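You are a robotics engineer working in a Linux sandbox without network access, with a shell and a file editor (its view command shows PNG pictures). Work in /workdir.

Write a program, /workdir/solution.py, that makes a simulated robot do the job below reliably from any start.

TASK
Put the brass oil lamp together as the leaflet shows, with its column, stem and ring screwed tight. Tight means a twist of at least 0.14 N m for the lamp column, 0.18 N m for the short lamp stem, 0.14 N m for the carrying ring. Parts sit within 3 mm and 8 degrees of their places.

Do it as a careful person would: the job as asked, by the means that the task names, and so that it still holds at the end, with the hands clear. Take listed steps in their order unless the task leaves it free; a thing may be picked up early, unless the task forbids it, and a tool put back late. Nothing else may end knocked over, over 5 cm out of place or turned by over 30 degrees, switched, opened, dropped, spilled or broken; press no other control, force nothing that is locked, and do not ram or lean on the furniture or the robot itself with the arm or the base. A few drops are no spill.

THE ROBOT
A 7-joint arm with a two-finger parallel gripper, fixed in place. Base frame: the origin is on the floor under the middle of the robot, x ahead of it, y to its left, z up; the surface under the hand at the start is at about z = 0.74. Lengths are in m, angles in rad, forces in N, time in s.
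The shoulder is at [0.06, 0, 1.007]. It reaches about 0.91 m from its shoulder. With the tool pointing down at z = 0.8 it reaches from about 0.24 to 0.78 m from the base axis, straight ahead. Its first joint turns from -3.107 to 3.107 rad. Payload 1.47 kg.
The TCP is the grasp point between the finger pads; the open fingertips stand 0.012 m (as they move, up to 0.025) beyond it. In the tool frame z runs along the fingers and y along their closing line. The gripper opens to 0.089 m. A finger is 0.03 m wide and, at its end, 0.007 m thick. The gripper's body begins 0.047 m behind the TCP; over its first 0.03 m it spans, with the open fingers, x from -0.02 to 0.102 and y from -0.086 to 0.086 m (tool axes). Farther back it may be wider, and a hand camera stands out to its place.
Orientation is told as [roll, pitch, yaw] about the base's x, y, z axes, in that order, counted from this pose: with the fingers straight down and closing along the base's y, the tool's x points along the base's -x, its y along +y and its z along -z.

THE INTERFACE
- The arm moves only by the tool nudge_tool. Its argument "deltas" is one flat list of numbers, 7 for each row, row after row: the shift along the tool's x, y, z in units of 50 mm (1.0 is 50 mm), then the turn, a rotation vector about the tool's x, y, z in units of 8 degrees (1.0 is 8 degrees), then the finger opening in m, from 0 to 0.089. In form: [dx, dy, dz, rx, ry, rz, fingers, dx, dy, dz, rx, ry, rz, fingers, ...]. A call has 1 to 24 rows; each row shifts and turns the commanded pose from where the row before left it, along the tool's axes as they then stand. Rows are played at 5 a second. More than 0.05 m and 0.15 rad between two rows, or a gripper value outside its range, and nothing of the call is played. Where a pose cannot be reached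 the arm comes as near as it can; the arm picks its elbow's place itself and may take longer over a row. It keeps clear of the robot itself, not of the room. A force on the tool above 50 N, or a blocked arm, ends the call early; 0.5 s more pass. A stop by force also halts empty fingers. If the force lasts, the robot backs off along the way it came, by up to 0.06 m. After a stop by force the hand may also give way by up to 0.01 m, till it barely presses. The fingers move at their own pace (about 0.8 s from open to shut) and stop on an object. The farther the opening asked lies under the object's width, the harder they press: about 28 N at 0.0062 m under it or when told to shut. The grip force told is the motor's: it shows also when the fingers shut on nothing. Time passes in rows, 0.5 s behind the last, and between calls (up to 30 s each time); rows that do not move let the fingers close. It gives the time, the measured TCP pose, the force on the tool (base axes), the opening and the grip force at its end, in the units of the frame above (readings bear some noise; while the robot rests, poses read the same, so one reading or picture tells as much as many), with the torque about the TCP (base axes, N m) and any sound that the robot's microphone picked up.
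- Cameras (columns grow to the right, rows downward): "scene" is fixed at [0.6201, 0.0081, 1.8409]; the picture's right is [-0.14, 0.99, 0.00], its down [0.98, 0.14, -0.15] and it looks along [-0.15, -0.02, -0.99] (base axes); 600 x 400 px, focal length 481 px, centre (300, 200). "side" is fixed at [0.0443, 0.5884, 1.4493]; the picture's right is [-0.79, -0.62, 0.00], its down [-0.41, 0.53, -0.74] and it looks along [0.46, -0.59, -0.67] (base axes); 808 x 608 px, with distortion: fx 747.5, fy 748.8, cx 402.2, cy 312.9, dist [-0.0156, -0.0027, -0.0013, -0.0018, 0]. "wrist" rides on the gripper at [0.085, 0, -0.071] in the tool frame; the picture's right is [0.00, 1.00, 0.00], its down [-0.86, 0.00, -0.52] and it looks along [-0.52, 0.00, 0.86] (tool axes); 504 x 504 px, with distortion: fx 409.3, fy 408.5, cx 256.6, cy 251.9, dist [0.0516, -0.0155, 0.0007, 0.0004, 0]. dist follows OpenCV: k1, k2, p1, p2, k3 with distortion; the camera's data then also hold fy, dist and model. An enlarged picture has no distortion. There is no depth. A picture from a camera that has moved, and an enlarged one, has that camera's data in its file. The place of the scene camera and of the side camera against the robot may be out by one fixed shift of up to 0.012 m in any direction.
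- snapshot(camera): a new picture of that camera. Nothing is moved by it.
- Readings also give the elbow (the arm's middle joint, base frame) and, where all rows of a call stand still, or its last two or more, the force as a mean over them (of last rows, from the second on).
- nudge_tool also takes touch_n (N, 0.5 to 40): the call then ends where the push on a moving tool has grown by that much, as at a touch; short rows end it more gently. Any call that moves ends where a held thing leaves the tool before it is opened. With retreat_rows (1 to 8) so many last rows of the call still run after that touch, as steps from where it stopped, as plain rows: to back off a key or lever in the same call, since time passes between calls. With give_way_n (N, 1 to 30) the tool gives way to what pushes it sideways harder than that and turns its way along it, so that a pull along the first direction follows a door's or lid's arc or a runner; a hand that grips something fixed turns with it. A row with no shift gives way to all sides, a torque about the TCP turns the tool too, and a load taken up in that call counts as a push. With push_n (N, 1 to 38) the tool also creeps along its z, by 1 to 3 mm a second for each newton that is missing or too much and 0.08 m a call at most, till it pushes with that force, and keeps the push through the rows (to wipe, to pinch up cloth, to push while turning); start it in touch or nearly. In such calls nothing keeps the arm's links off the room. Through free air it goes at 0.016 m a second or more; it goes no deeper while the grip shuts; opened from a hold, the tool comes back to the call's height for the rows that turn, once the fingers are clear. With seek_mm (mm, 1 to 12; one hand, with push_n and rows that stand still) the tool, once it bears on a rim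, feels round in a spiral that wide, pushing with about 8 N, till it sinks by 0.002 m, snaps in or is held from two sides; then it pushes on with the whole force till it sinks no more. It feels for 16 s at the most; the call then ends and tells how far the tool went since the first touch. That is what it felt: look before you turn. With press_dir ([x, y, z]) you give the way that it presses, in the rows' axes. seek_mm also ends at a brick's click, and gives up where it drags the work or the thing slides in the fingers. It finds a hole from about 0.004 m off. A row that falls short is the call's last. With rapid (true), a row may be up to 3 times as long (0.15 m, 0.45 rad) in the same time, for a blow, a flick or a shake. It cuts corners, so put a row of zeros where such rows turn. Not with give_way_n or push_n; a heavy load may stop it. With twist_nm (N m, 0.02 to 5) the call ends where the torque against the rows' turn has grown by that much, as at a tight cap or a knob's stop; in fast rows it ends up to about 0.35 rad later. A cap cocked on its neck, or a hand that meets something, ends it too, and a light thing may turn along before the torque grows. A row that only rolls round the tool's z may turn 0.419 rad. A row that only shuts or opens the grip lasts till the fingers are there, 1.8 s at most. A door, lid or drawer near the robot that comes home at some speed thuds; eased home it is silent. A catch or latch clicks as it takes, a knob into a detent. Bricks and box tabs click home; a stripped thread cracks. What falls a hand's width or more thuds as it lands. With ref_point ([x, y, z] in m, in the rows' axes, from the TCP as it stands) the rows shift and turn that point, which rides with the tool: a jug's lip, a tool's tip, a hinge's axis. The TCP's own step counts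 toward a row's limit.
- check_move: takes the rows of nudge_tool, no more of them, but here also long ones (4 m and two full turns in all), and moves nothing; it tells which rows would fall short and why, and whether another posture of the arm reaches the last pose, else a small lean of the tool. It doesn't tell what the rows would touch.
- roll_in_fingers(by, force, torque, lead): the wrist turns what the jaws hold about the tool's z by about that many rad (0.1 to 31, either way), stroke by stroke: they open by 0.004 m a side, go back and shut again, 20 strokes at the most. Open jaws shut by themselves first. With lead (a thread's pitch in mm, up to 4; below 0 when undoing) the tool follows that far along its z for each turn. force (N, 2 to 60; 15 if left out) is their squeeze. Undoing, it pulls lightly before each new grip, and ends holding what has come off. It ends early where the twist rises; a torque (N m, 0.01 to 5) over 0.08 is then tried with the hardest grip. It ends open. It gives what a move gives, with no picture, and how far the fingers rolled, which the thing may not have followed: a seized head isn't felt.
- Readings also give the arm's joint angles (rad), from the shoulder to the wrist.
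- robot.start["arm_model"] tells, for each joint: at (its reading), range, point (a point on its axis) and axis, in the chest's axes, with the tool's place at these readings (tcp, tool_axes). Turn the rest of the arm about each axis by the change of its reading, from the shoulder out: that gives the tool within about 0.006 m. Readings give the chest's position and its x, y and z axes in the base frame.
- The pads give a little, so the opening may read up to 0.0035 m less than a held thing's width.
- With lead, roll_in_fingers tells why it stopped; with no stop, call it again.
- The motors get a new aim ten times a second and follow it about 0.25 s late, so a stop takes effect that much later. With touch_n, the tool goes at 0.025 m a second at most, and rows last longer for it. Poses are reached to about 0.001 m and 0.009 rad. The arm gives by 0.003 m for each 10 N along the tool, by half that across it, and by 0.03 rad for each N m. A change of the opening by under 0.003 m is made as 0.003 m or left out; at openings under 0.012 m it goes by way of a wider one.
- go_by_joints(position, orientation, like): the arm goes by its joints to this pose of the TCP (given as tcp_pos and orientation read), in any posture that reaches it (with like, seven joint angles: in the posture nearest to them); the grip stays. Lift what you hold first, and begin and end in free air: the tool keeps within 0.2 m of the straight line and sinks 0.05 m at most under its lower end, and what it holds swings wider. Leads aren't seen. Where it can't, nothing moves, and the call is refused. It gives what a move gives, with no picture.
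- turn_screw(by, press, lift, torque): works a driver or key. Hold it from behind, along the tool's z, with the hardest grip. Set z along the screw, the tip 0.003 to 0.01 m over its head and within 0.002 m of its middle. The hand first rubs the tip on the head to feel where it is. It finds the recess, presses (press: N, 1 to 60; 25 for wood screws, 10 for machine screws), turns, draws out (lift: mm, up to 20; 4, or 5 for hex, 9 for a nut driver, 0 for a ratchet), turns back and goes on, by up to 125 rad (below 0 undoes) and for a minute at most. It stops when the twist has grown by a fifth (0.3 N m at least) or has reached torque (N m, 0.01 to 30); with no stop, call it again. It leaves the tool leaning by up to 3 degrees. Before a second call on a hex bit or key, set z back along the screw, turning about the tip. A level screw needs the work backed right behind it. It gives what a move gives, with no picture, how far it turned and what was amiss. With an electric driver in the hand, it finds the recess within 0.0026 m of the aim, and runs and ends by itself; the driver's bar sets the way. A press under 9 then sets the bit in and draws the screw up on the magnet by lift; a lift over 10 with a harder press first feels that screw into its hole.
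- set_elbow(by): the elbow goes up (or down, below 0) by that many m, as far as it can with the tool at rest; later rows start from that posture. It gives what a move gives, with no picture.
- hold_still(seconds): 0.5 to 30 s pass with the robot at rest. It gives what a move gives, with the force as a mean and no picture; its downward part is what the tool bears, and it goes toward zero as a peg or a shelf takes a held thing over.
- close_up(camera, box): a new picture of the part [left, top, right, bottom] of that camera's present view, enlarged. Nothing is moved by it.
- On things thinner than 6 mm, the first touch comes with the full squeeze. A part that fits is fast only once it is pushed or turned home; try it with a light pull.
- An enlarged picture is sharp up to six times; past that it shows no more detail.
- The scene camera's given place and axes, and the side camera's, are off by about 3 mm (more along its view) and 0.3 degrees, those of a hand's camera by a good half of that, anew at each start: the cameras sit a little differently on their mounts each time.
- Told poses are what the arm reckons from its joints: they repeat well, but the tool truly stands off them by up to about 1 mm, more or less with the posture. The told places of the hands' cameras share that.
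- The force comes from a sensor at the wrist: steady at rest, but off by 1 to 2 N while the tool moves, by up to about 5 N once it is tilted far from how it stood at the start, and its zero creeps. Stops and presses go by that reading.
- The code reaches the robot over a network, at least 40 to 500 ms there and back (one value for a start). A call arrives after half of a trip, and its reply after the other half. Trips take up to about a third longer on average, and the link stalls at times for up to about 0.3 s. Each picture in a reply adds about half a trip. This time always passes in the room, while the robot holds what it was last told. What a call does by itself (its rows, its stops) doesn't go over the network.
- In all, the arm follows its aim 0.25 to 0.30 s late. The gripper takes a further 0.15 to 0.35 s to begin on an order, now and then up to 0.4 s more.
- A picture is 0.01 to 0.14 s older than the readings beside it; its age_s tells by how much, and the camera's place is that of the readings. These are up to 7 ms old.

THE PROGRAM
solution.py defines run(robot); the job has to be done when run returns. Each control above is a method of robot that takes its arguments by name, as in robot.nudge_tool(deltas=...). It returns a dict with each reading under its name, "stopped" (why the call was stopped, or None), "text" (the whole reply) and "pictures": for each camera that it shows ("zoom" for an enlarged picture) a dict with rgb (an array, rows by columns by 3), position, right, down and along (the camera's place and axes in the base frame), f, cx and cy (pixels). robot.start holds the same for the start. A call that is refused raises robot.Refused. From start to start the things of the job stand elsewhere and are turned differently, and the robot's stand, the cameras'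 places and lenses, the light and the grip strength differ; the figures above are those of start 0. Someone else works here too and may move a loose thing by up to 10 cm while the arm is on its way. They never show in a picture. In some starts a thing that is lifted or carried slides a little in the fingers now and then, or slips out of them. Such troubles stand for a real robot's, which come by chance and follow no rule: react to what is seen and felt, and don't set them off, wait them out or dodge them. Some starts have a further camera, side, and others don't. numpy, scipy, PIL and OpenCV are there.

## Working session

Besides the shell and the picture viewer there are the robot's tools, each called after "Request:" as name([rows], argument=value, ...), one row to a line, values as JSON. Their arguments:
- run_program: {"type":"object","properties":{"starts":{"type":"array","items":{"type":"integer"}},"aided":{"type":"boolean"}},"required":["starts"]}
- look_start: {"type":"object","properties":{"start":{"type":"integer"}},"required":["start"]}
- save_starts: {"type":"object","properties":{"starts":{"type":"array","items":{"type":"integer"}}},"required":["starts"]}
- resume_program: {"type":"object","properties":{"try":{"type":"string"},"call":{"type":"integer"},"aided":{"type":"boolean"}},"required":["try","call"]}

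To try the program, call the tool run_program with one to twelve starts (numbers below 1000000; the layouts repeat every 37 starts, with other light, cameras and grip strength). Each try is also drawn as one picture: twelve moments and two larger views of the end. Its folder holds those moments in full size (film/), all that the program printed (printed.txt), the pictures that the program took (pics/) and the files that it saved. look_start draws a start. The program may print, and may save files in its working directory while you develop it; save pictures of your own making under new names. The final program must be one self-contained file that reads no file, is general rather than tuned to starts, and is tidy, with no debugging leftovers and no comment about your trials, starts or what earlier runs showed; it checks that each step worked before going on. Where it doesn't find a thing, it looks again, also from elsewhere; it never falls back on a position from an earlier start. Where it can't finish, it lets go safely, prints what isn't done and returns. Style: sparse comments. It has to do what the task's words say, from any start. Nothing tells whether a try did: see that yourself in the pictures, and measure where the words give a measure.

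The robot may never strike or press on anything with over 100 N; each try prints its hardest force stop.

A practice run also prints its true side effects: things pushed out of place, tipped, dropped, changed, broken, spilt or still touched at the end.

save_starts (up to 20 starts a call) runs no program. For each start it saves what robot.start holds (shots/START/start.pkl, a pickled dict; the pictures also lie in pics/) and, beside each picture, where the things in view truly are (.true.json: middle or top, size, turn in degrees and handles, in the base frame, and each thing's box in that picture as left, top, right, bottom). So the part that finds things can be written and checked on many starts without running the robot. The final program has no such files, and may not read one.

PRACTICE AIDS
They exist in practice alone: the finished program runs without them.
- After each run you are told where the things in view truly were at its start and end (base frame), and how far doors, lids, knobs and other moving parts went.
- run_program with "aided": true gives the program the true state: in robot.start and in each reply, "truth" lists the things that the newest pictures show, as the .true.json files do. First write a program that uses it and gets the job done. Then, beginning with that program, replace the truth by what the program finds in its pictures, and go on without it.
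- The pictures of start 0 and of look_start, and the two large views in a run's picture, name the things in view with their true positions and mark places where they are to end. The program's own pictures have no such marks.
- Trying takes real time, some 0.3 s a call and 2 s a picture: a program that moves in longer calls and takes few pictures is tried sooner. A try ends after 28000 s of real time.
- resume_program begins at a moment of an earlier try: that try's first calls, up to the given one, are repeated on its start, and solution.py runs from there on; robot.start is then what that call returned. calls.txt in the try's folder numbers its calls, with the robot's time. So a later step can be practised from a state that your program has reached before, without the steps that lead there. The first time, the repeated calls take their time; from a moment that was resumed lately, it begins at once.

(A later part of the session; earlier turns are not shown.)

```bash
        trace('target', score, (apply(motion, seat.T[:3, 3]) - seat.T[:3, 3]) * 1000, rotvec(motion) / DEG, pic=pics[-1], things=parts + [self.arm.held])  #DBG
        if not score > 0.35:
            for part, T in zip(parts, before):
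                part.T = T
            if np.isfinite(score):
                raise Setback('the lamp is not where it was')
        else:
            seat.T = motion @ seat.T

    def aim(self, grasp, seat):
        """Brings the held part over its seat, measuring both on the way; gives the seat it settles on."""
        arm, thing = self.arm, self.arm.held
        for _ in range(3):
            arm.go_near(seat.q, seat.above(seat.entry + STANDOFF) @ grasp.G)
            planned = grasp.G
            self.check_hold(grasp)
            if np.linalg.norm(rotvec(inverse(planned) @ grasp.G)) > 3 * DEG or \
                    np.linalg.norm(planned[:3, 3] - grasp.G[:3, 3]) > 2 * MM:
                seat = best_placing(arm, thing, [(0, grasp)], self.seats(thing.kind), arm.obstacles())[2]
                if seat is None:
                    raise Setback(f'the {thing.kind} has shifted too far in the fingers')
                continue
            mouth = seat.above(seat.entry)[:3, 3]
            pics = [arm.picture(mouth, 0.075)]
            arm.move(seat.above(seat.entry + HOVER) @ grasp.G, step=0.012)
            pics.append(arm.picture(mouth, 0.06))
            self.check_hold(grasp)
            self.sight_target(thing.kind, pics, seat)
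            return seat
        raise Setback(f'the {thing.kind} keeps shifting in the fingers')

    def height_over(self, seat):
        return self.arm.held.T[2, 3] - seat.T[2, 3]

    def sink(self, seat, by):
        """Lowers the held part till it bears on something, by so much at most."""
        self.arm.slide(-by * Z, step=1.2 * MM if by < 0.02 else 2.5 * MM, touch_n=4, rest=0)
        trace('sink', by, self.height_over(seat) * 1000, self.arm.reply['ft_force'], self.arm.reply['wrist_torque'])  #DBG
        return self.height_over(seat)

    def insert(self, grasp, seat):
        arm, thing = self.arm, self.arm.held
        entered = seat.entry - min(5 * MM, seat.entry / 2)
        arm.move(seat.above(seat.entry + 2.5 * MM) @ grasp.G, step=0.005)
        arm.move(seat.above(seat.entry + 2.5 * MM) @ grasp.G)
        height = self.sink(seat, min(seat.entry + 4.5 * MM, 0.015))
        if height > entered:
            arm.play([np.zeros(6)] * 2, push_n=8, seek_mm=3, press_dir=(-Z @ arm.T[:3, :3]).tolist())
            height = self.height_over(seat)
            trace('seek', height * 1000, (thing.T[:3, 3] - seat.T[:3, 3]) * 1000, arm.reply['text'][:300])  #DBG
        for _ in range(3):
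            if entered >= height > seat.fall + 1.5 * MM:
                height = self.sink(seat, height + 2 * MM)
        return height <= seat.fall + 2.5 * MM

    def place(self, grasp, seat):
        arm, thing = self.arm, self.arm.held
        for _ in range(3):
            seat = self.aim(grasp, seat)
            if self.insert(grasp, seat):
                thing.T = pose(seat.T[:3, :3], seat.T[:3, 3])
                thing.fitted = True
                self.let_go(grasp)
                return
            arm.slide((seat.entry + HOVER - self.height_over(seat)) * Z, step=0.005)
        raise Setback(f'the {thing.kind} does not go in')

    # ------------------------------------------------------------ screwing

    def twist(self, angle, rate, torque):
        n = int(abs(angle) / rate) + 1
        start = self.arm.T
        stopped = self.arm.play([np.array([0, 0, PITCH / (2 * np.pi), 0, 0, 1]) * angle / n] * n, twist_nm=torque)
        turned = wrap(rotvec(inverse(start) @ self.arm.T)[2] - angle / 2) + angle / 2
        trace('twist', angle, turned, self.arm.reply['wrist_torque'], self.arm.reply['ft_force'], self.arm.T[:3, 3], self.arm.width, self.arm.q[6])  #DBG
        return turned, bool(stopped) and 'torque' in stopped

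    def screw(self, thing):
        """Turns a part home from above, stroke by stroke, and tightens it."""
        arm = self.arm
        asked, width, tips = SCREWED[thing.kind]
        width, flat = width * MM, thing.kind == 'ring'
        clear = 0.058 if flat else width + 0.012
        place = thing.T[:3, 3] + (tips * MM + fingertip(width)) * Z
        out = heading(place - arm.chain.shoulder)
        yaw = out + 2.7
        if flat:
            yaw -= (yaw - heading(thing.T[:3, 0])) % np.pi
        grip = frame(-Z, level(yaw), place)
        arm.fingers(clear)
        rise = 0.045 if thing.kind != 'column' else 0.07
        arm.go_to_one([shift(rise * Z) @ grip], [0], margin=0.004)
        arm.move(shift(0.008 * Z) @ grip, step=0.015)
        if arm.move(grip, step=0.002, touch_n=5) and arm.T[2, 3] > place[2] + 2.5 * MM:
            arm.slide(rise * Z)
            raise Setback(f'the {thing.kind} stands too high to be screwed')
        total, snug = 0.0, False
        try:
            while total < 9 * np.pi:
                arm.fingers(0)
                if not -4.5 * MM < arm.width - width < 3 * MM:
                    raise Setback(f'the fingers missed the {thing.kind}')
                room = 2.8 - arm.q[6]
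                turned, stopped = self.twist(min(room, 1.0), 0.025, 1.6 * asked) if snug else self.twist(room, 0.35, 0.1)
                total += turned
                thing.T = about(place, turn(-turned * Z)) @ shift(-turned * PITCH / (2 * np.pi) * Z) @ thing.T
                arm.fingers(clear)
                if snug and stopped:
                    return total
                snug = stopped
                back = arm.q[6] + 2.8 if not snug else max(arm.q[6] - 1.5, 0)
                if flat:
                    back = np.pi * (arm.q[6] > 0.35)
                if back:
                    n = int(back / 0.41) + 1
                    arm.play([np.array([0, 0, 0, 0, 0, -back / n])] * n)
                arm.move(frame(-Z, arm.T[:3, 0], [*place[:2], arm.T[2, 3]]))
            raise Setback(f'the {thing.kind} does not get tight')
        finally:
            arm.fingers(clear)
            arm.slide(rise * Z)

    def confirm(self, thing):
        """Looks from the side whether a part sits in its place."""
        arm = self.arm
        out = unit((thing.centre - arm.chain.shoulder) * [1, 1, 0])
        arm.look(thing.centre, 0.22, unit(out - 0.8 * Z), test=self.in_sight(thing))
        pic = arm.picture(thing.centre, thing.shape.radius + 0.02)
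        seen = Thing(thing.kind, thing.T)
        others = [t for t in self.things if t is not thing]
        spin = 0.15 if thing.kind in ('font', 'ring', 'shade') else 1e-4
        score = fit([pic], [seen], [0.5 * MM, 0.5 * MM, 4 * MM, 0.01, 0.01, spin], others)
        trace('confirm', thing.kind, score, (seen.T[:3, 3] - thing.T[:3, 3]) * 1000, rotvec(seen.T @ inverse(thing.T)) / DEG, pic=pic, things=[seen])  #DBG

    def mount(self, kind):
        arm, tried = self.arm, []
        for attempt in range(8):
            grasp = None
            try:
                thing, pic = self.locate(kind)
                way = plan(arm, thing, self.seats(kind), tried)
                direct = way is not None
                way = way or plan(arm, thing, self.spots(thing), tried)
                if way is None:
                    raise Setback(f'the {kind} cannot be taken where it lies')
                grasp, seat = way
                tried.append(thing.T @ grasp.G)
                self.pick(thing, grasp, pic)
                if not direct:
                    self.put_down(grasp, seat)
                    continue
                self.place(grasp, seat)
                if kind in SCREWED:
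                    trace('screwed', self.screw(thing), thing.T[2, 3])  #DBG
                self.confirm(thing)
                return
            except Setback as setback:
                trace('SETBACK', setback)  #DBG
                reason = setback
                if arm.held:
                    self.put_down(grasp)
        raise Setback(f'the {kind} could not be fitted')


def swung(a, b):
    """The least turn that takes direction a to b."""
    axis = np.cross(a, b)
    return turn(unit(axis) * np.arctan2(np.linalg.norm(axis), a @ b))


def run(robot):
    job = Job(robot)
    trace(job=job)  #DBG
    job.set_up()
    for kind in STEPS:
        job.mount(kind)
E
cat > dev/dbg.py <<'E'
import os, pickle, time
np.set_printoptions(precision=3, suppress=True, linewidth=200)
_J = {'n': 0, 'job': None}
def _fmt(x):
    if isinstance(x, (float, np.floating)): return '%.4g' % x
    if isinstance(x, (list, tuple)) and x and all(isinstance(v, (float, np.floating)) for v in x): return str(np.array(x))
    return str(x)
def trace(*a, pic=None, things=(), job=None):
    if job is not None:
        _J['job'] = job; return
    j = _J['job']
    if j is None: return
    tag = ''
    if pic is not None:
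        _J['n'] += 1; tag = '#%d' % _J['n']
        os.makedirs('dbg', exist_ok=True)
        im = (255 * (pic.rgb[:, :, ::-1] / 255.) ** 0.8).astype(np.uint8)
        im[pic.seen == 0] = im[pic.seen == 0] // 2 + np.array([50, 0, 0], np.uint8)
        for t in things:
            c = edge_clues(pic, t, list(things) + [o for o in j.things if o.kind != t.kind or np.linalg.norm(o.centre - t.centre) > 0.02], 1.5 * MM)
            if c:
                for u, r in zip(pic.project(c[0]), c[2]):
                    cv2.circle(im, (int(u[0] * 8), int(u[1] * 8)), 6, (255, 0, 255) if r else (255, 255, 0), -1, cv2.LINE_AA, 3)
        cv2.imwrite('dbg/%03d_%s.jpg' % (_J['n'], '_'.join(str(x).replace(' ', '') for x in a[:2] if isinstance(x, str))), im)
        if pic.tool is not None:
            pickle.dump(dict(jpg=cv2.imencode('.png', pic.rgb)[1], C=pic.C, f=pic.f, middle=pic.middle, seen=np.packbits(pic.seen), tool=pic.tool,
                             shown=[(t.kind, t.T) for t in things], all=[(t.kind, t.T, t.fitted) for t in j.things]), open('dbg/%03d.pkl' % _J['n'], 'wb'))
    print('%6.1f c%d' % (j.arm.reply['time_s'], _J.get('calls', 0)), ' '.join(_fmt(x) for x in a), tag, flush=True)
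class _Counted:
    def __init__(s, r): s.__dict__['r'] = r
    def __getattr__(s, n):
        v = getattr(s.r, n)
        if n in ('start', 'Refused'): return v
        def call(**k):
            out = v(**k); _J['calls'] = _J.get('calls', 0) + 1; return out
        return call
_mount = Job.mount
def _saving(self, kind):
    a = self.arm
    pickle.dump(dict(things=[(t.kind, t.T, t.fitted) for t in self.things], lens=a.lens, start=a.robot.start if 'arm_model' in a.robot.start else _J['start'], reply=a.reply, opening=a.opening,
                     rest={k: v for k, v in self.__dict__.items() if k not in ('things', 'arm')}, calls=_J['calls']), open('state_%d.pkl' % _J['calls'], 'wb'))
    trace('=====', kind)
    return _mount(self, kind)
Job.mount = _saving
_run = run
def run(robot):
    robot = _Counted(robot)
    if 'arm_model' in robot.start: return _run(robot)
    S = pickle.load(open(open('/workdir/dev/resume.txt').read().strip(), 'rb'))
    _J['start'], _J['calls'] = S['start'], S['calls']
    robot.__dict__['start'] = S['start']
    job = Job(robot); trace(job=job)
    job.__dict__.update(S['rest']); job.arm.reply, job.arm.lens, job.arm.opening = S['reply'], S['lens'], S['opening']
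    for k, T, f in S['things']:
        job.things.append(Thing(k, T)); job.things[-1].fitted = f
    for kind in STEPS[max(0, len(job.lamp) - 1):]:
        job.mount(kind)
E
cat > dev/build.py <<'E'
import glob,sys
src=''.join(open(f).read() for f in sorted(glob.glob('/workdir/src/*.py')))
open('/workdir/dev/lamp.py','w').write(src+'\ndef trace(*a,**k): pass\n')
if len(sys.argv)>1:
    if sys.argv[1]=='final': out=''.join(l for l in src.splitlines(True) if '#DBG' not in l).rstrip()+'\n'
    else: out=src.rstrip()+'\n\n'+open(sys.argv[1]).read()
    open('/workdir/solution.py','w').write(out)
E
sed -i 's/s=fit(pics,t,/s=fit(pics,[t],/' dev/viz.py; sed -i 's/fit(pics\[1:2\],t,/fit(pics[1:2],[t],/; s/sc=fit(pics\[1:\],t,/sc=fit(pics[1:],[t],/' dev/tfit.py
python3 dev/build.py dev/dbg.py; python3 dev/tfit.py font 0 9 13
cat > dev/tplan.py <<'E'
from tfit import *
import tfit
class Rob:
    def __init__(s,st): s.start=st
def job_for(s):
    out,F,cal,foot=fitted(s)
    j=Job(Rob(pickle.load(open(f'/workdir/shots/{s}/start.pkl','rb'))));j.things+=F
    f=j.all('foot')[0];f.fitted=True;f.T=shift([*f.T[:2,3],TABLE]);return j
if __name__=='__main__':
  for s in map(int,sys.argv[1:]):
    j=job_for(s);print('start',s)
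    for kind in STEPS:
        t=min(j.all(kind),key=lambda t:np.linalg.norm(t.centre-j.arm.chain.shoulder))
        if not t.upright and t.points[:,2].min()<TABLE: t.T=on_table(kind,t.T)
        for rep in range(2):
            t0=time.time();w=plan(j.arm,t,j.seats(kind));direct=w is not None
            w=w or plan(j.arm,t,j.spots(t))
            if not w: print('  ',kind,'NONE',round(time.time()-t0,1));t.T=j.seats(kind)[0].T;break
            g,seat=w;A=t.T@g.G;B=seat.T@g.G
            print('  ',kind.ljust(12),'direct' if direct else 'RELOC ','r %.2f'%np.hypot(*t.centre[:2]),'lean %2.0f -> %2.0f'%(lean(A)/DEG,lean(B)/DEG),'roll %2.0f'%(np.arcsin(abs(A[2,1]))/DEG),'cam %+.1f'%B[2,0],np.round(np.array(g.pad)*1000,1),g.width,round(g.opening-g.width,3),np.round(g.q,1),np.round(seat.q,1),round(time.time()-t0,1))
            t.T=seat.T
            if direct: break
        t.fitted=True
        if kind in SCREWED: t.T=shift(-THREAD*Z)@t.T
E
python3 dev/tplan.py 0 4
```

```text
cal 0.9642835 [ 0.4703 -0.0737  0.7402] [0.471, -0.073, 0.762] [ 0.2356 -0.0117  2.1972] [0.1145 0.0161 0.0171]
   ring         0.91 [-0.5  0.7  0.2] 98.5 99 0.1
   stem         0.94 [-0.8 -1.5 -0.2] 87.3 88 0.09
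   shade        0.97 [-1.9 -1.5  1.7] 0.1 0 0.07
   shade        0.92 [-1.6 -0.5  2.6] 0.2 0 0.07
   column       0.96 [-1.2 -2.3  0.9] 92.6 93 0.12
   foot         0.86 [-1.4 -1.6  1. ] 0.2 0 0.07
   wick holder  0.76 [-2.2 -0.8  2. ] 0.1 0 0.08
   wick holder  0.76 [-0.9 -1.   1.1] 0.1 0 0.08
   wick holder  0.76 [-1.3 -0.9  0.9] 0.1 0 0.07
   font         0.7 [-0.6 -2.1  0.9] 0.2 0 0.16
   wick holder  0.72 [-1.6 -1.5  1.5] 0.0 0 0.08
   lid          0.95 [-0.4 -1.4  1.2] 0.1 0 0.11
cal 0.9604029 [0.5655 0.095  0.7402] [0.564, 0.095, 0.762] [ 0.6274 -0.5285  1.4293] [ 0.0165  0.2155 -0.1769]
   ring         0.92 [ 1.7 -0.8  0.5] 99.0 99 0.12
   column       0.88 [ 1.  -0.9 -0.5] 104.8 105 0.13
   shade        0.96 [ 0.8 -0.4  1.6] 0.5 0 0.08
   shade        0.95 [ 0.8 -1.   0.6] 0.3 0 0.09
   stem         0.98 [ 1.7 -0.5 -0. ] 88.2 88 0.11
   foot         0.93 [ 1.  -0.2  0.7] 0.1 0 0.09
   wick holder  0.93 [ 2.2 -0.1  0.1] 0.0 0 0.08
   wick holder  0.92 [ 2.1 -0.3  0.1] 0.0 0 0.08
   wick holder  0.94 [ 1.4  0.4 -0. ] 0.1 0 0.08
   wick holder  0.93 [ 0.4 -0.9  1.3] 0.1 0 0.08
   font         0.87 [ 0.6 -1.   0.5] 0.1 0 0.17
   lid          0.96 [ 1.5 -0.2 -0.1] 0.1 0 0.12
cal 0.9658282 [ 0.5228 -0.229   0.7403] [0.521, -0.23, 0.762] [-0.091   0.6751  3.6818] [ 0.0295  0.0314 -0.1606]
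   shade        0.9 [1.4 1.3 2. ] 0.5 0 0.06
   shade        0.94 [0.6 0.8 1.6] 0.5 0 0.07
   stem         0.97 [ 1.  -0.2  0.6] 88.2 88 0.09
   ring         0.87 [2.9 0.6 0.3] 98.7 99 0.1
   column       0.85 [1.2 0.2 0.9] 92.8 93 0.1
   foot         0.83 [0.8 0.8 0.9] 0.3 0 0.08
   wick holder  0.85 [0.9 0.8 1.4] 0.1 0 0.07
   wick holder  0.95 [2.1 2.1 0.6] 0.1 0 0.07
   font         0.7 [0.5 0.4 0.6] 0.1 0 0.17
   wick holder  0.71 [0.9 1.4 1.2] 0.1 0 0.08
   wick holder  0.96 [1.4 1.4 2.1] 0.1 0 0.07
   lid          0.76 [ 0.9  1.7 -0.1] 0.1 0 0.11
Still running in the background as job /tmp/bash_jobs.1000/570aff61578c (pid 2518).
```

```bash
cd /tmp/bash_jobs.1000/570aff61578c; tail -30 stdout; tail -30 stderr; cd /workdir; wc -l src/*.py dev/*.py; ls
```

```text
   font         0.87 [ 0.6 -1.   0.5] 0.1 0 0.17
   lid          0.96 [ 1.5 -0.2 -0.1] 0.1 0 0.12
cal 0.9658282 [ 0.5228 -0.229   0.7403] [0.521, -0.23, 0.762] [-0.091   0.6751  3.6818] [ 0.0295  0.0314 -0.1606]
   shade        0.9 [1.4 1.3 2. ] 0.5 0 0.06
   shade        0.94 [0.6 0.8 1.6] 0.5 0 0.07
   stem         0.97 [ 1.  -0.2  0.6] 88.2 88 0.09
   ring         0.87 [2.9 0.6 0.3] 98.7 99 0.1
   column       0.85 [1.2 0.2 0.9] 92.8 93 0.1
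   foot         0.83 [0.8 0.8 0.9] 0.3 0 0.08
   wick holder  0.85 [0.9 0.8 1.4] 0.1 0 0.07
   wick holder  0.95 [2.1 2.1 0.6] 0.1 0 0.07
   font         0.7 [0.5 0.4 0.6] 0.1 0 0.17
   wick holder  0.71 [0.9 1.4 1.2] 0.1 0 0.08
   wick holder  0.96 [1.4 1.4 2.1] 0.1 0 0.07
   lid          0.76 [ 0.9  1.7 -0.1] 0.1 0 0.11
start 0
   column       direct r 0.65 lean 13 -> 80 roll  0 cam +1.0 [ 4. 11.] 0.035 0.015 [-0.3  0.7  0.   1.5  0.   1.1  0.2] [-0.6  1.1  0.1  1.3  0.5  2.1 -2.7] 3.2
   font         RELOC  r 0.42 lean  0 ->  0 roll  0 cam +0.0 [ 0. 14.] 0.08 0.009 [ 0.4  0.  -0.   2.6  0.   0.5 -2.3] [ 0.4  0.1 -0.   2.5 -0.   0.5 -2.3] 181.7
   font         RELOC  r 0.45 lean  0 ->  0 roll  0 cam +0.0 [ 0. 14.] 0.08 0.009 [ 0.4  0.1 -0.   2.5 -0.   0.5 -2.3] [ 0.4  0.1 -0.   2.5 -0.   0.5 -2.3] 166.8
   lid          direct r 0.57 lean  0 ->  0 roll  0 cam +0.0 [0. 8.] 0.024 0.015 [ 0.7  0.5 -0.   2.  -0.   0.7 -2.4] [-0.2 -0.1 -0.   2.3 -0.   1.  -2.5] 0.7
   stem         direct r 0.74 lean  7 -> 80 roll  0 cam -1.0 [0. 8.] 0.027 0.015 [-0.7  0.9 -0.   1.2 -0.   0.8  0.1] [ 0.4  0.5  0.   1.9 -1.   1.8 -0.6] 1.9
   ring         direct r 0.50 lean  2 -> 100 roll  0 cam +1.0 [-8.  5.] 0.0475 0.015 [-0.9  0.3  0.   2.3  0.   0.5 -0.5] [-0.9  0.3  0.   2.3  1.3  1.9 -2.6] 0.8
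   wick holder  direct r 0.50 lean  0 ->  0 roll  0 cam +0.0 [0. 8.] 0.015 0.015 [ 0.6  0.3  0.   2.3  0.   0.6 -2.5] [ 0.6  0.1 -0.   2.5 -0.   0.6 -2.5] 32.1
   wick holder  direct r 0.59 lean 10 -> 10 roll  0 cam +0.2 [0. 8.] 0.015 0.015 [-0.1  0.6  0.   1.8  0.1  0.9 -2.5] [ 0.1  0.1  0.   2.5  0.3  0.7 -2. ] 20.0
   wick holder  direct r 0.62 lean  0 ->  0 roll  0 cam +0.0 [0. 8.] 0.015 0.015 [ 0.1  0.5 -0.   1.9 -0.   0.7 -2.5] [ 0.4  0.2 -0.   2.2  0.   0.7 -2.5] 12.3
   wick holder  direct r 0.64 lean  0 ->  0 roll  0 cam +0.0 [0. 8.] 0.015 0.015 [-0.   0.6  0.   1.8  0.   0.8 -2.6] [ 0.4 -0.2 -0.   2.8 -0.   0.6 -2.5] 12.3
   shade        direct r 0.51 lean  0 ->  0 roll  0 cam -0.0 [0. 8.] 0.002 0.015 [-0.5  0.1  0.   2.3  0.   0.8 -2.6] [ 0.3  0.  -0.   2.3 -0.   0.8 -0.8] 0.7
   shade        direct r 0.59 lean 10 -> 10 roll  0 cam -0.2 [0. 8.] 0.002 0.015 [-0.6  0.3 -0.   2.1 -0.1  0.6 -2.6] [ 0.6 -0.1 -0.   2.5 -0.1  1.  -0.5] 0.9
start 4
   column       direct r 0.80 lean 34 -> 60 roll 10 cam +0.9 [8. 5.] 0.035 0.015 [ 0.4  1.1 -0.2  1.  -0.5  0.9 -1.2] [ 0.5  0.7 -0.   2.4  0.2 -0.9 -0. ] 8.3
Traceback (most recent call last):
  File "/workdir/dev/tplan.py", line 17, in <module>
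    w=w or plan(j.arm,t,j.spots(t))
           ~~~~^^^^^^^^^^^^^^^^^^^^
  File "/workdir/dev/lamp.py", line 1091, in plan
    price, grasp, seat = best_placing(arm, thing, choices, seats, obstacles, best[0] - cost)
                         ~~~~~~~~~~~~^^^^^^^^^^^^^^^^^^^^^^^^^^^^^^^^^^^^^^^^^^^^^^^^^^^^^^^
  File "/workdir/dev/lamp.py", line 1056, in best_placing
    prices = np.where(lean(goals) < 100 * DEG, [seat.price for seat in seats] + 0.5 * lean(goals), np.inf)
                      ~~~~^^^^^^^
  File "/workdir/dev/lamp.py", line 1003, in lean
    return np.arccos(np.clip(-T[..., 2, 2], -1, 1))
                              ~^^^^^^^^^^^
IndexError: too many indices for array: array is 1-dimensional, but 2 were indexed
   320 src/a_geom.py
   172 src/b_vision.py
   134 src/c_find.py
   329 src/d_arm.py
   143 src/e_plan.py
   528 src/f_job.py
     7 dev/build.py
   112 dev/bundle.py
    46 dev/collect.py
    57 dev/dbg.py
   148 dev/ex.py
    26 dev/grid.py
  1628 dev/lamp.py
    13 dev/sheet.py
    17 dev/summ.py
    28 dev/tfit.py
    24 dev/tplan.py
    29 dev/tscene.py
    31 dev/viz.py
  3792 total
dev
pics
runs
shots
solution.py
src
start0
view
```

```bash
cd /workdir; cat src/a_geom.py src/e_plan.py
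```

```text
"""Assembles the brass oil lamp: finds the parts, fits them in the leaflet's order and screws them tight."""
import itertools

import cv2
import numpy as np
from scipy.spatial import ConvexHull, cKDTree
from scipy.spatial.transform import Rotation

MM = 0.001
DEG = np.pi / 180
TABLE = 0.74
X, Y, Z = np.eye(3)
DOWN = np.diag([-1.0, 1.0, -1.0, 1.0])


class Setback(Exception):
    """A step did not work."""


# ---------------------------------------------------------------- poses

def unit(v):
    v = np.asarray(v, float)
    return v / (np.linalg.norm(v, axis=-1, keepdims=True) + 1e-12)


def pose(R=np.eye(3), p=(0, 0, 0)):
    T = np.eye(4)
    T[:3, :3], T[:3, 3] = R, p
    return T


def shift(p):
    return pose(p=p)


def turn(v):
    return pose(cv2.Rodrigues(np.asarray(v, float))[0])


def rotvec(T):
    return Rotation.from_matrix(T[..., :3, :3]).as_rotvec()


def inverse(T):
    return pose(T[:3, :3].T, -T[:3, :3].T @ T[:3, 3])


def apply(T, points):
    return np.asarray(points) @ T[:3, :3].T + T[:3, 3]


def frame(z, x_hint, p):
    z = unit(z)
    x = unit(x_hint - np.dot(x_hint, z) * z)
    return pose(np.c_[x, np.cross(z, x), z], p)


def about(point, motion):
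    return shift(point) @ motion @ shift(-np.asarray(point))


def heading(v):
    return np.arctan2(v[1], v[0])


def level(angle):
    return np.array([np.cos(angle), np.sin(angle), 0.0])


def wrap(angle, period=2 * np.pi):
    return (angle + period / 2) % period - period / 2


def circle(n):
    return np.arange(n) * 2 * np.pi / n


# ---------------------------------------------------------------- shapes

class Shape:
    """Convex pieces for masks, rays and clearance, and edge samples for fitting. Built in mm."""

    def __init__(self, colour='brass', step=1.0, grain=3.0):
        self.colour, self.step, self.grain = colour, step, grain
        self.pieces, self.samples = [], []

    def edge(self, at, points, tangent, face_a, face_b, sharp):
        R = at[:3, :3].T
        vectors = [np.broadcast_to(v, points.shape) @ R for v in (tangent, face_a, face_b)]
        self.samples.append(np.c_[apply(at, points) * MM, np.hstack(vectors), np.full(len(points), sharp)])

    def stations(self, a, b):
        n = max(1, int(np.linalg.norm(b - a) / self.step))
        return a + (np.arange(n)[:, None] + 0.5) / n * (b - a)

    def lathe(self, profile, at=np.eye(4), creases=True, solid=True):
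        """A body of revolution; the profile (r, z) runs with the solid on its left."""
        def swept(v, angles):
            return np.c_[v[0] * np.cos(angles), v[0] * np.sin(angles), np.full(len(angles), v[1])]

        profile = np.array(profile, float)
        runs = unit(np.diff(profile, axis=0))
        faces = runs[:, ::-1] * [1, -1]
        for i, (a, b) in enumerate(zip(profile, profile[1:])):
            if i:
                angles = circle(int(2 * np.pi * a[0] / self.step) + 4)
                bend = np.arcsin(np.clip(runs[i] @ -faces[i - 1], -1, 1))
                sharp = np.sign(bend) * (1 + (creases and abs(bend) > 0.6))
                self.edge(at, swept(a, angles), swept((1, 0), angles + np.pi / 2),
                          swept(faces[i - 1], angles), swept(faces[i], angles), sharp)
            if b[1] != a[1]:
                angles, half = circle(48), np.pi / 48
                for p in self.stations(a, b):
                    self.edge(at, swept(p, angles), swept(runs[i], angles),
                              swept(faces[i], angles - half), swept(faces[i], angles + half), 1)
            if solid and b[1] > a[1]:
                angles = circle(12 if max(a[0], b[0]) < 10 else 24)
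                self.pieces.append(apply(at, np.r_[swept(a, angles), swept(b, angles)]) * MM)
        return self

    def rod(self, a, b, radius):
        a, b = np.array(a, float), np.array(b, float)
        at = frame(b - a, unit([1, 2, 3]), a)
        return self.lathe([(radius, 0), (radius, np.linalg.norm(b - a))], at)

    def prism(self, outline, low, high, at=np.eye(4), hole=False):
        """An outline (x, y), counter-clockwise, drawn out along z; a hole only has its top rim."""
        corners = np.c_[outline, np.zeros(len(outline))]
        runs = unit(np.roll(corners, -1, 0) - corners)
        faces = np.cross(runs, Z) * (-1 if hole else 1)
        for i, a in enumerate(corners):
            along = self.stations(a, corners[(i + 1) % len(corners)])
            self.edge(at, along + high * Z, runs[i], faces[i], Z, 2)
            if not hole:
                self.edge(at, along + low * Z, runs[i], faces[i], -Z, 2)
                self.edge(at, self.stations(a + low * Z, a + high * Z), Z, faces[i - 1], faces[i], 2)
        if not hole:
            self.pieces.append(apply(at, np.r_[corners + low * Z, corners + high * Z]) * MM)
        return self

    def box(self, xs, ys, zs, at=np.eye(4), hole=False):
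        return self.prism([(xs[0], ys[0]), (xs[1], ys[0]), (xs[1], ys[1]), (xs[0], ys[1])], *zs, at, hole)

    def done(self):
        hulls = [ConvexHull(piece) for piece in self.pieces]
        planes = [np.unique(hull.equations.round(6), axis=0) for hull in hulls]
        self.planes = np.vstack(planes)
        self.firsts = np.cumsum([0] + [len(p) for p in planes[:-1]])
        self.corners = np.vstack(self.pieces)
        self.centre = (self.corners.min(0) + self.corners.max(0)) / 2
        self.radius = np.linalg.norm(self.corners - self.centre, axis=1).max()
        self.samples = np.vstack(self.samples)
        self.samples = np.random.default_rng(0).permutation(self.samples[self.depth(self.samples[:, :3]) < 0.2 * MM])
        points = [self.corners]
        for a, b, c in np.vstack([hull.points[hull.simplices] for hull in hulls]):
            n = int(max(map(np.linalg.norm, (b - a, c - a, c - b))) / (self.grain * MM)) + 1
            i, j = np.tril_indices(n + 1)
            points.append(a + np.outer(i - j, b - a) / n + np.outer(j, c - a) / n)
        points = np.vstack(points)
        points = points[np.unique(np.round(points / (self.grain * MM)), axis=0, return_index=True)[1]]
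        self.points = points[self.depth(points) < 1.0 * MM]
        return self

    def depth(self, points):
        """How deep points lie inside the shape."""
        gaps = points @ self.planes[:, :3].T + self.planes[:, 3]
        return -np.maximum.reduceat(gaps, self.firsts, axis=1).min(1)

    def hides(self, points, eye):
        gaps = points @ self.planes[:, :3].T + self.planes[:, 3] + 0.15 * MM
        slopes = (eye - points) @ self.planes[:, :3].T + 1e-12
        crossings = -gaps / slopes
        enter = np.maximum.reduceat(np.where(slopes < 0, crossings, 0), self.firsts, axis=1)
        leave = np.minimum.reduceat(np.where(slopes > 0, crossings, 1), self.firsts, axis=1)
        return (np.maximum(enter, 0) < np.minimum(leave, 1)).any(1)

    def outline(self, eye):
        """Edge samples facing the eye: points, normals across the line of sight, and which are silhouette."""
        s = self.samples
        sight = eye - s[:, :3]
        a, b = (sight * s[:, 6:9]).sum(1) > 0, (sight * s[:, 9:12]).sum(1) > 0
        rim = (a != b) & (s[:, 12] > 0)
        keep = rim | (a & b & (abs(s[:, 12]) == 2))
        s, sight, rim = s[keep], unit(sight[keep]), rim[keep]
        across = np.cross(s[:, 3:6], sight)
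        keep = np.linalg.norm(across, axis=1) > 0.35
        across = unit(across) * np.sign((across * (s[:, 6:9] + s[:, 9:12])).sum(1))[:, None]
        return s[keep, :3], across[keep], rim[keep]


UPRIGHT = turn(90 * DEG * X)
CUPS = [shift(78 * MM * level(angle)) for angle in circle(4) + 45 * DEG]
SLOTS = [turn(angle * Z) @ shift(66 * MM * X) @ turn(90 * DEG * Z) for angle in circle(2)]


def font_shape():
    s = Shape().lathe([(0, 0), (14, 0), (27, 5), (37, 14.5), (40, 21), (40, 34.3), (36.9, 34.3), (36.9, 30)])
    s.lathe([(8, 12), (8, 34.3), (4.4, 34.3), (4.4, 30)])
    for cup in CUPS:
        u = unit(cup[:3, 3])
        s.rod(34 * u + 12.5 * Z, 58 * u + 9.5 * Z, 6).rod(58 * u + 9.5 * Z, 78 * u + 14 * Z, 6)
        s.lathe([(5.8, 15.3), (8.5, 21.5), (8.5, 36.3), (5.4, 36.3), (5.4, 30)], shift(78 * u))
    for at in (np.eye(4), turn(np.pi * Z)):
        s.box((38, 60), (-4, 4), (19, 22), at).box((60.1, 71.9), (-9.4, 9.4), (15, 36.2), at)
        s.box((63, 69), (-6.5, 6.5), (15, 36.2), at, hole=True)
    s.done()
    reach = np.linalg.norm(s.points[:, :2], axis=1)
    s.points = s.points[(reach < 8.1 * MM) | (reach > 36 * MM) | (s.points[:, 2] < 15 * MM)]
    return s


def ring_shape():
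    s = Shape().lathe([(4.3, 3), (4.3, 0), (10.9, 0), (10.9, 15), (6.8, 20), (0, 20)])
    at = shift(42 * Z) @ UPRIGHT
    section = [(19.8 + 3.8 * np.cos(a), 3.8 * np.sin(a)) for a in np.arange(18) * np.pi / 8]
    s.lathe(section, at, creases=False, solid=False)
    for angle in circle(24):
        ends = [r * level(angle + side) + z * Z for side in (0, np.pi / 12) for r, z in section[:16:2]]
        s.pieces.append(apply(at, ends) * MM)
    return s.done()


def shade_shape():
    half = [(6.4, 30.5), (19, 39), (27, 54), (28, 86), (14, 87)]
    s = Shape(grain=2.0).box((-5.6, 5.6), (-2.7, 2.7), (0, 36))
    s.prism(half + [(0, 95)] + [(-x, z) for x, z in half[::-1]], -0.9, 0.9, UPRIGHT)
    boss = [r * level(a) + z * Z for a in circle(12) for r, z in ((12, 0.9), (12, -0.9), (4, 2.5), (4, -2.5))]
    s.pieces.append(apply(shift(63 * Z) @ UPRIGHT, boss) * MM)
    return s.done()


def block_shape(length, width, height, pegs=()):
    s = Shape('wood', 4.0, 5.0).box((-length / 2, length / 2), (-width / 2, width / 2), (0, height))
    for x in pegs:
        s.rod((x, 0, height), (x, 0, 23), 3.5)
    return s.done()


def leaflet_shape():
    """Its origin is the middle of its front edge, and x points behind it."""
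    s = Shape('paper', 10.0, 10.0).box((0, 3), (-210, 210), (0, 297), turn(27 * DEG * Y) @ shift(1.5 * Z))
    return s.box((10, 193), (-210, 210), (0, 3)).done()


SHAPES = {
    'foot': Shape(step=2.0, grain=5.0).lathe(
        [(0, 0), (74, 0), (74, 5.1), (50, 14), (26, 22), (18, 25.4), (18, 32.1), (3.9, 32.1), (3.9, 43), (2.9, 44),
         (0, 44)]).done(),
    'column': Shape().lathe(
        [(4.3, 3), (4.3, 0), (14.8, 0), (14.8, 15), (10.6, 18), (16.3, 26), (17.3, 32), (13.8, 42), (9.8, 50),
         (15.9, 55), (15.9, 60), (3.8, 60), (3.8, 124.6), (2.8, 125.6), (0, 125.6)]).done(),
    'font': font_shape(),
    'lid': Shape().lathe(
        [(0, 0), (36, 0), (41, 1.5), (41, 2.4), (12, 8.3), (12, 19.3), (11, 20.3), (4.4, 20.3), (4.4, 17)]).done(),
    'stem': Shape().lathe(
        [(4.3, 3), (4.3, 0), (12.35, 0), (12.35, 15), (8.8, 18), (13.35, 26), (11.8, 33), (7.8, 42), (10.9, 46),
         (10.9, 50.1), (3.7, 50.1), (3.7, 61), (2.7, 62), (0, 62)]).done(),
    'ring': ring_shape(),
    'wick holder': Shape('small brass', 0.6, 2.0).lathe(
        [(0, 0), (2.9, 0), (3.9, 1), (3.9, 12), (7.5, 12), (7.5, 24), (3.2, 26.3), (3.2, 35), (2.3, 37), (0, 37)]).done(),
    'shade': shade_shape(),
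    'shade block': block_shape(140, 50, 22),
    'peg board': block_shape(220, 60, 12, (-75, 0, 75)),
    'wick block': block_shape(170, 44, 19),
    'leaflet': leaflet_shape(),
}


class Thing:
    def __init__(self, kind, T):
        self.kind, self.shape, self.T = kind, SHAPES[kind], T
        self.fitted = False

    @property
    def centre(self):
        return apply(self.T, self.shape.centre)

    @property
    def points(self):
        return apply(self.T, self.shape.points)

    @property
    def upright(self):
        return self.T[2, 2] > 0.95


# ---------------------------------------------------------------- the hand's shape

def fingertip(width):
    """How far the fingertips stand beyond the TCP at this opening."""
    return np.interp(width / MM, [0, 15, 30, 50, 70, 89], [24, 25, 24.5, 22.5, 18.5, 12]) * MM


def hand_boxes(width):
    """The hand as boxes (x, y and z limits) in the tool frame; the first four are the fingers."""
    h, t = width / MM / 2, fingertip(width) / MM
    finger = [(-15, 15, h, h + 7, t - 40, t), (-9, 9, h, h + 13, t - 45, t - 9), (-14, 14, h + 2, h + 18, t - 60, t - 40),
              (-8, 8, h, h + 32, t - 75, t - 55), (-8, 8, h, h + 52, t - 100, t - 64)]
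    boxes = [box for a, b, c, d, e, f in finger for box in ((a, b, c, d, e, f), (a, b, -d, -c, e, f))]
    boxes += [(-27, 27, -52, 52, -90, -46), (-40, 40, -53, 53, -180, -80), (-59, -30, -20, 20, -121, -78),
              (71, 111, -16, 16, -102, -61), (30, 82, -12, 12, -132, -83), (-44, 44, -56, 44, -290, -180)]
    return np.array(boxes, float).reshape(-1, 3, 2) * MM


BOX_CORNERS = np.array(list(itertools.product((0, 1), repeat=3)))


def box_corners(boxes):
    return boxes[:, np.arange(3), BOX_CORNERS]


def box_distance(boxes, points):
    """The least distance of any point from any box; below zero inside one."""
    if not len(points):
        return 1.0
    out = np.maximum(boxes[:, None, :, 0] - points, points - boxes[:, None, :, 1])
    return (np.linalg.norm(np.maximum(out, 0), axis=2) + np.minimum(out.max(2), 0)).min()


# ---------------------------------------------------------------- choosing grasps

# For each part: the middle of a grip (its y is the closing line), its width, its number of turns about z, its price.
SIDEWAYS = turn(90 * DEG * X)
GRIPS = {
    'foot': [(shift(29 * MM * Z), 36, 24, 0)],
    'column': [(shift(32 * MM * Z), 35, 36, 0)],
    'font': [(shift(28 * MM * Z), 80, 2, 0), (shift(27 * MM * Z), 16, 24, 0.3)],
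    'lid': [(shift(17 * MM * Z), 24, 24, 0)],
    'stem': [(shift(26 * MM * Z), 27, 36, 0), (shift(31 * MM * Z) @ SIDEWAYS, 62, 2, 2)],
    'ring': [(shift(42 * MM * Z) @ SIDEWAYS @ turn(90 * DEG * Z), 47.5, 2, 0),
             (shift(42 * MM * Z) @ SIDEWAYS, 47.5, 12, 2), (shift(33 * MM * Z) @ SIDEWAYS, 66, 2, 2)],
    'wick holder': [(shift(20.5 * MM * Z), 15, 24, 0)],
    'shade': [(shift(82 * MM * Z), 2, 2, 0)],
}
# Where on the pad the middle of the grip lies: across it, and behind the tip.
PAD_PLACES = sorted(((x * MM, d * MM, 8 / min(d, 15 - abs(x)) - 0.7) for x in (0, -4, 4, -8, 8, -11, 11)
                     for d in (3.5, 5, 6.5, 8, 11, 14)), key=lambda place: place[2] + 20 * abs(place[0]))
BACK_OFF = 0.05


class Grasp:
    """G is the tool's pose in the part's frame."""

    def __init__(self, G, width, opening):
        self.G, self.width, self.opening = G, width, opening
        self.shut, self.open = hand_boxes(width), hand_boxes(opening)

    def suits(self, thing):
        points = apply(inverse(self.G), thing.shape.points)
        return (box_distance(self.shut[:4], points) > -0.4 * MM and box_distance(self.shut[4:], points) > 1.5 * MM
                and all(box_distance(self.open, points + d * Z) > 2 * MM for d in (0, 0.012, 0.025)))

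    def gap(self, T, obstacles, enough):
        """The clearance of the hand as it shuts at T, and on its way there or back."""
        gap = obstacles.hand_gap(T, self.shut)
        for back in (0, 0.012, 0.03, BACK_OFF):
            if gap >= enough:
                gap = min(gap, obstacles.hand_gap(T @ shift(-back * Z), self.open))
        return gap


def tightness(gap):
    return 150 * max(0.007 - gap, 0)


def lean(T):
    return np.arccos(np.clip(-T[..., 2, 2], -1, 1))


def grasps(arm, thing):
    """Yields the ways to take a thing, the easiest first: cost, and grasps that differ only on the pads."""
    ways = []
    for middle, width, spins, price in GRIPS[thing.kind]:
        for spin, pitch in itertools.product(circle(spins), circle(36)):
            G = middle @ turn(spin * Z) @ turn(pitch * Y) @ DOWN
            T = thing.T @ G
            if lean(T) < 63 * DEG and abs(T[2, 1]) < 0.45:
                ways.append((G, width * MM, price + 0.6 * lean(T) + 4 * abs(T[2, 1])))
    if not ways:
        return
    obstacles = arm.obstacles(thing)
    goals = [thing.T @ G @ shift(-0.02 * Z) for G, _, _ in ways]
    for cost, i, q in arm.reachable(goals, [way[2] for way in ways]):
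        G, width, _ = ways[i]
        if obstacles.arm_gap(arm.chain.links(q)) < 0.02:
            continue
        found = []
        for (x, depth, price), spare in itertools.product(PAD_PLACES, (0.015, 0.008)):
            if len(found) > 7 or (found and found[-1][1].pad == (x, depth)):
                continue
            shifted = G @ shift((-x, 0, depth - fingertip(width)))
            if apply(thing.T @ shifted, box_corners(hand_boxes(width)[:2]))[..., 2].min() < TABLE + 1.0 * MM:
                continue
            grasp = Grasp(shifted, width, min(width + spare, OPEN))
            gap = grasp.gap(thing.T @ grasp.G, obstacles, 2.5 * MM)
            if gap >= 2.5 * MM and grasp.suits(thing):
                grasp.pad, grasp.q = (x, depth), q
                found.append((price + tightness(gap + 2 * MM) + 40 * (0.015 - spare), grasp))
        if found:
            yield cost, found


class Seat:
    """Where a part is let go (T); how far above that it first meets what takes it, and how far it may fall."""

    def __init__(self, T, entry, fall=0.0, price=0.0):
        self.T, self.entry, self.fall, self.price = T, entry, fall, price

    def above(self, height):
        return shift(height * Z) @ self.T


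HOVER = 0.012
STANDOFF = 0.04


def best_placing(arm, thing, choices, seats, obstacles, limit=np.inf):
    """The cheapest way to bring the thing to one of the seats with one of these grasps: cost, grasp, seat."""
    goals = np.array([seat.above(seat.entry) @ choices[0][1].G for seat in seats])
    prices = np.where(lean(goals) < 100 * DEG, [seat.price for seat in seats] + 0.5 * lean(goals), np.inf)
    best = (limit, None, None)
    for cost, i, q in arm.reachable(goals, prices):
        seat = seats[i]
        if cost + min(price for price, _ in choices) >= best[0]:
            break
        if obstacles.arm_gap(arm.chain.links(q)) < 0.02 + seat.entry / 2:
            continue
        for price, grasp in choices:
            if cost + price >= best[0]:
                continue
            low = seat.above(seat.fall) @ grasp.G
            gap = grasp.gap(low, obstacles, 1.5 * MM)
            for height in np.arange(0.012, seat.entry + STANDOFF, 0.012):
                if gap >= 1.5 * MM:
                    gap = min(gap, obstacles.hand_gap(shift(height * Z) @ low, grasp.shut))
            ends = [low, seat.above(seat.entry + STANDOFF) @ grasp.G, low @ shift(-BACK_OFF * Z)]
            if gap >= 1.5 * MM and cost + price + tightness(gap) < best[0] and arm.follows(q, ends):
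                best = (cost + price + tightness(gap), grasp, seat)
                seat.q = q
    return best


def plan(arm, thing, seats, tried=()):
    """A grasp and a seat for the thing, or None. Grasps like those tried before cost more."""
    obstacles = arm.obstacles(thing)
    best, solved = (np.inf, None, None), 0
    for cost, choices in grasps(arm, thing):
        if cost + 0.8 > best[0] or solved > 12:
            break
        first = choices[0][1]
        T = thing.T @ first.G
        cost += sum(1.5 * (np.linalg.norm(rotvec(inverse(T) @ old)) < 0.3) for old in tried)
        if not arm.follows(first.q, [T, T @ shift(-BACK_OFF * Z), shift(0.04 * Z) @ T]):
            continue
        price, grasp, seat = best_placing(arm, thing, choices, seats, obstacles, best[0] - cost)
        solved += best[1] is not None
        if grasp:
            best = (cost + price, grasp, seat)
    trace('plan', thing.kind, best[0], solved)  #DBG
    return best[1:] if best[1] else None
```

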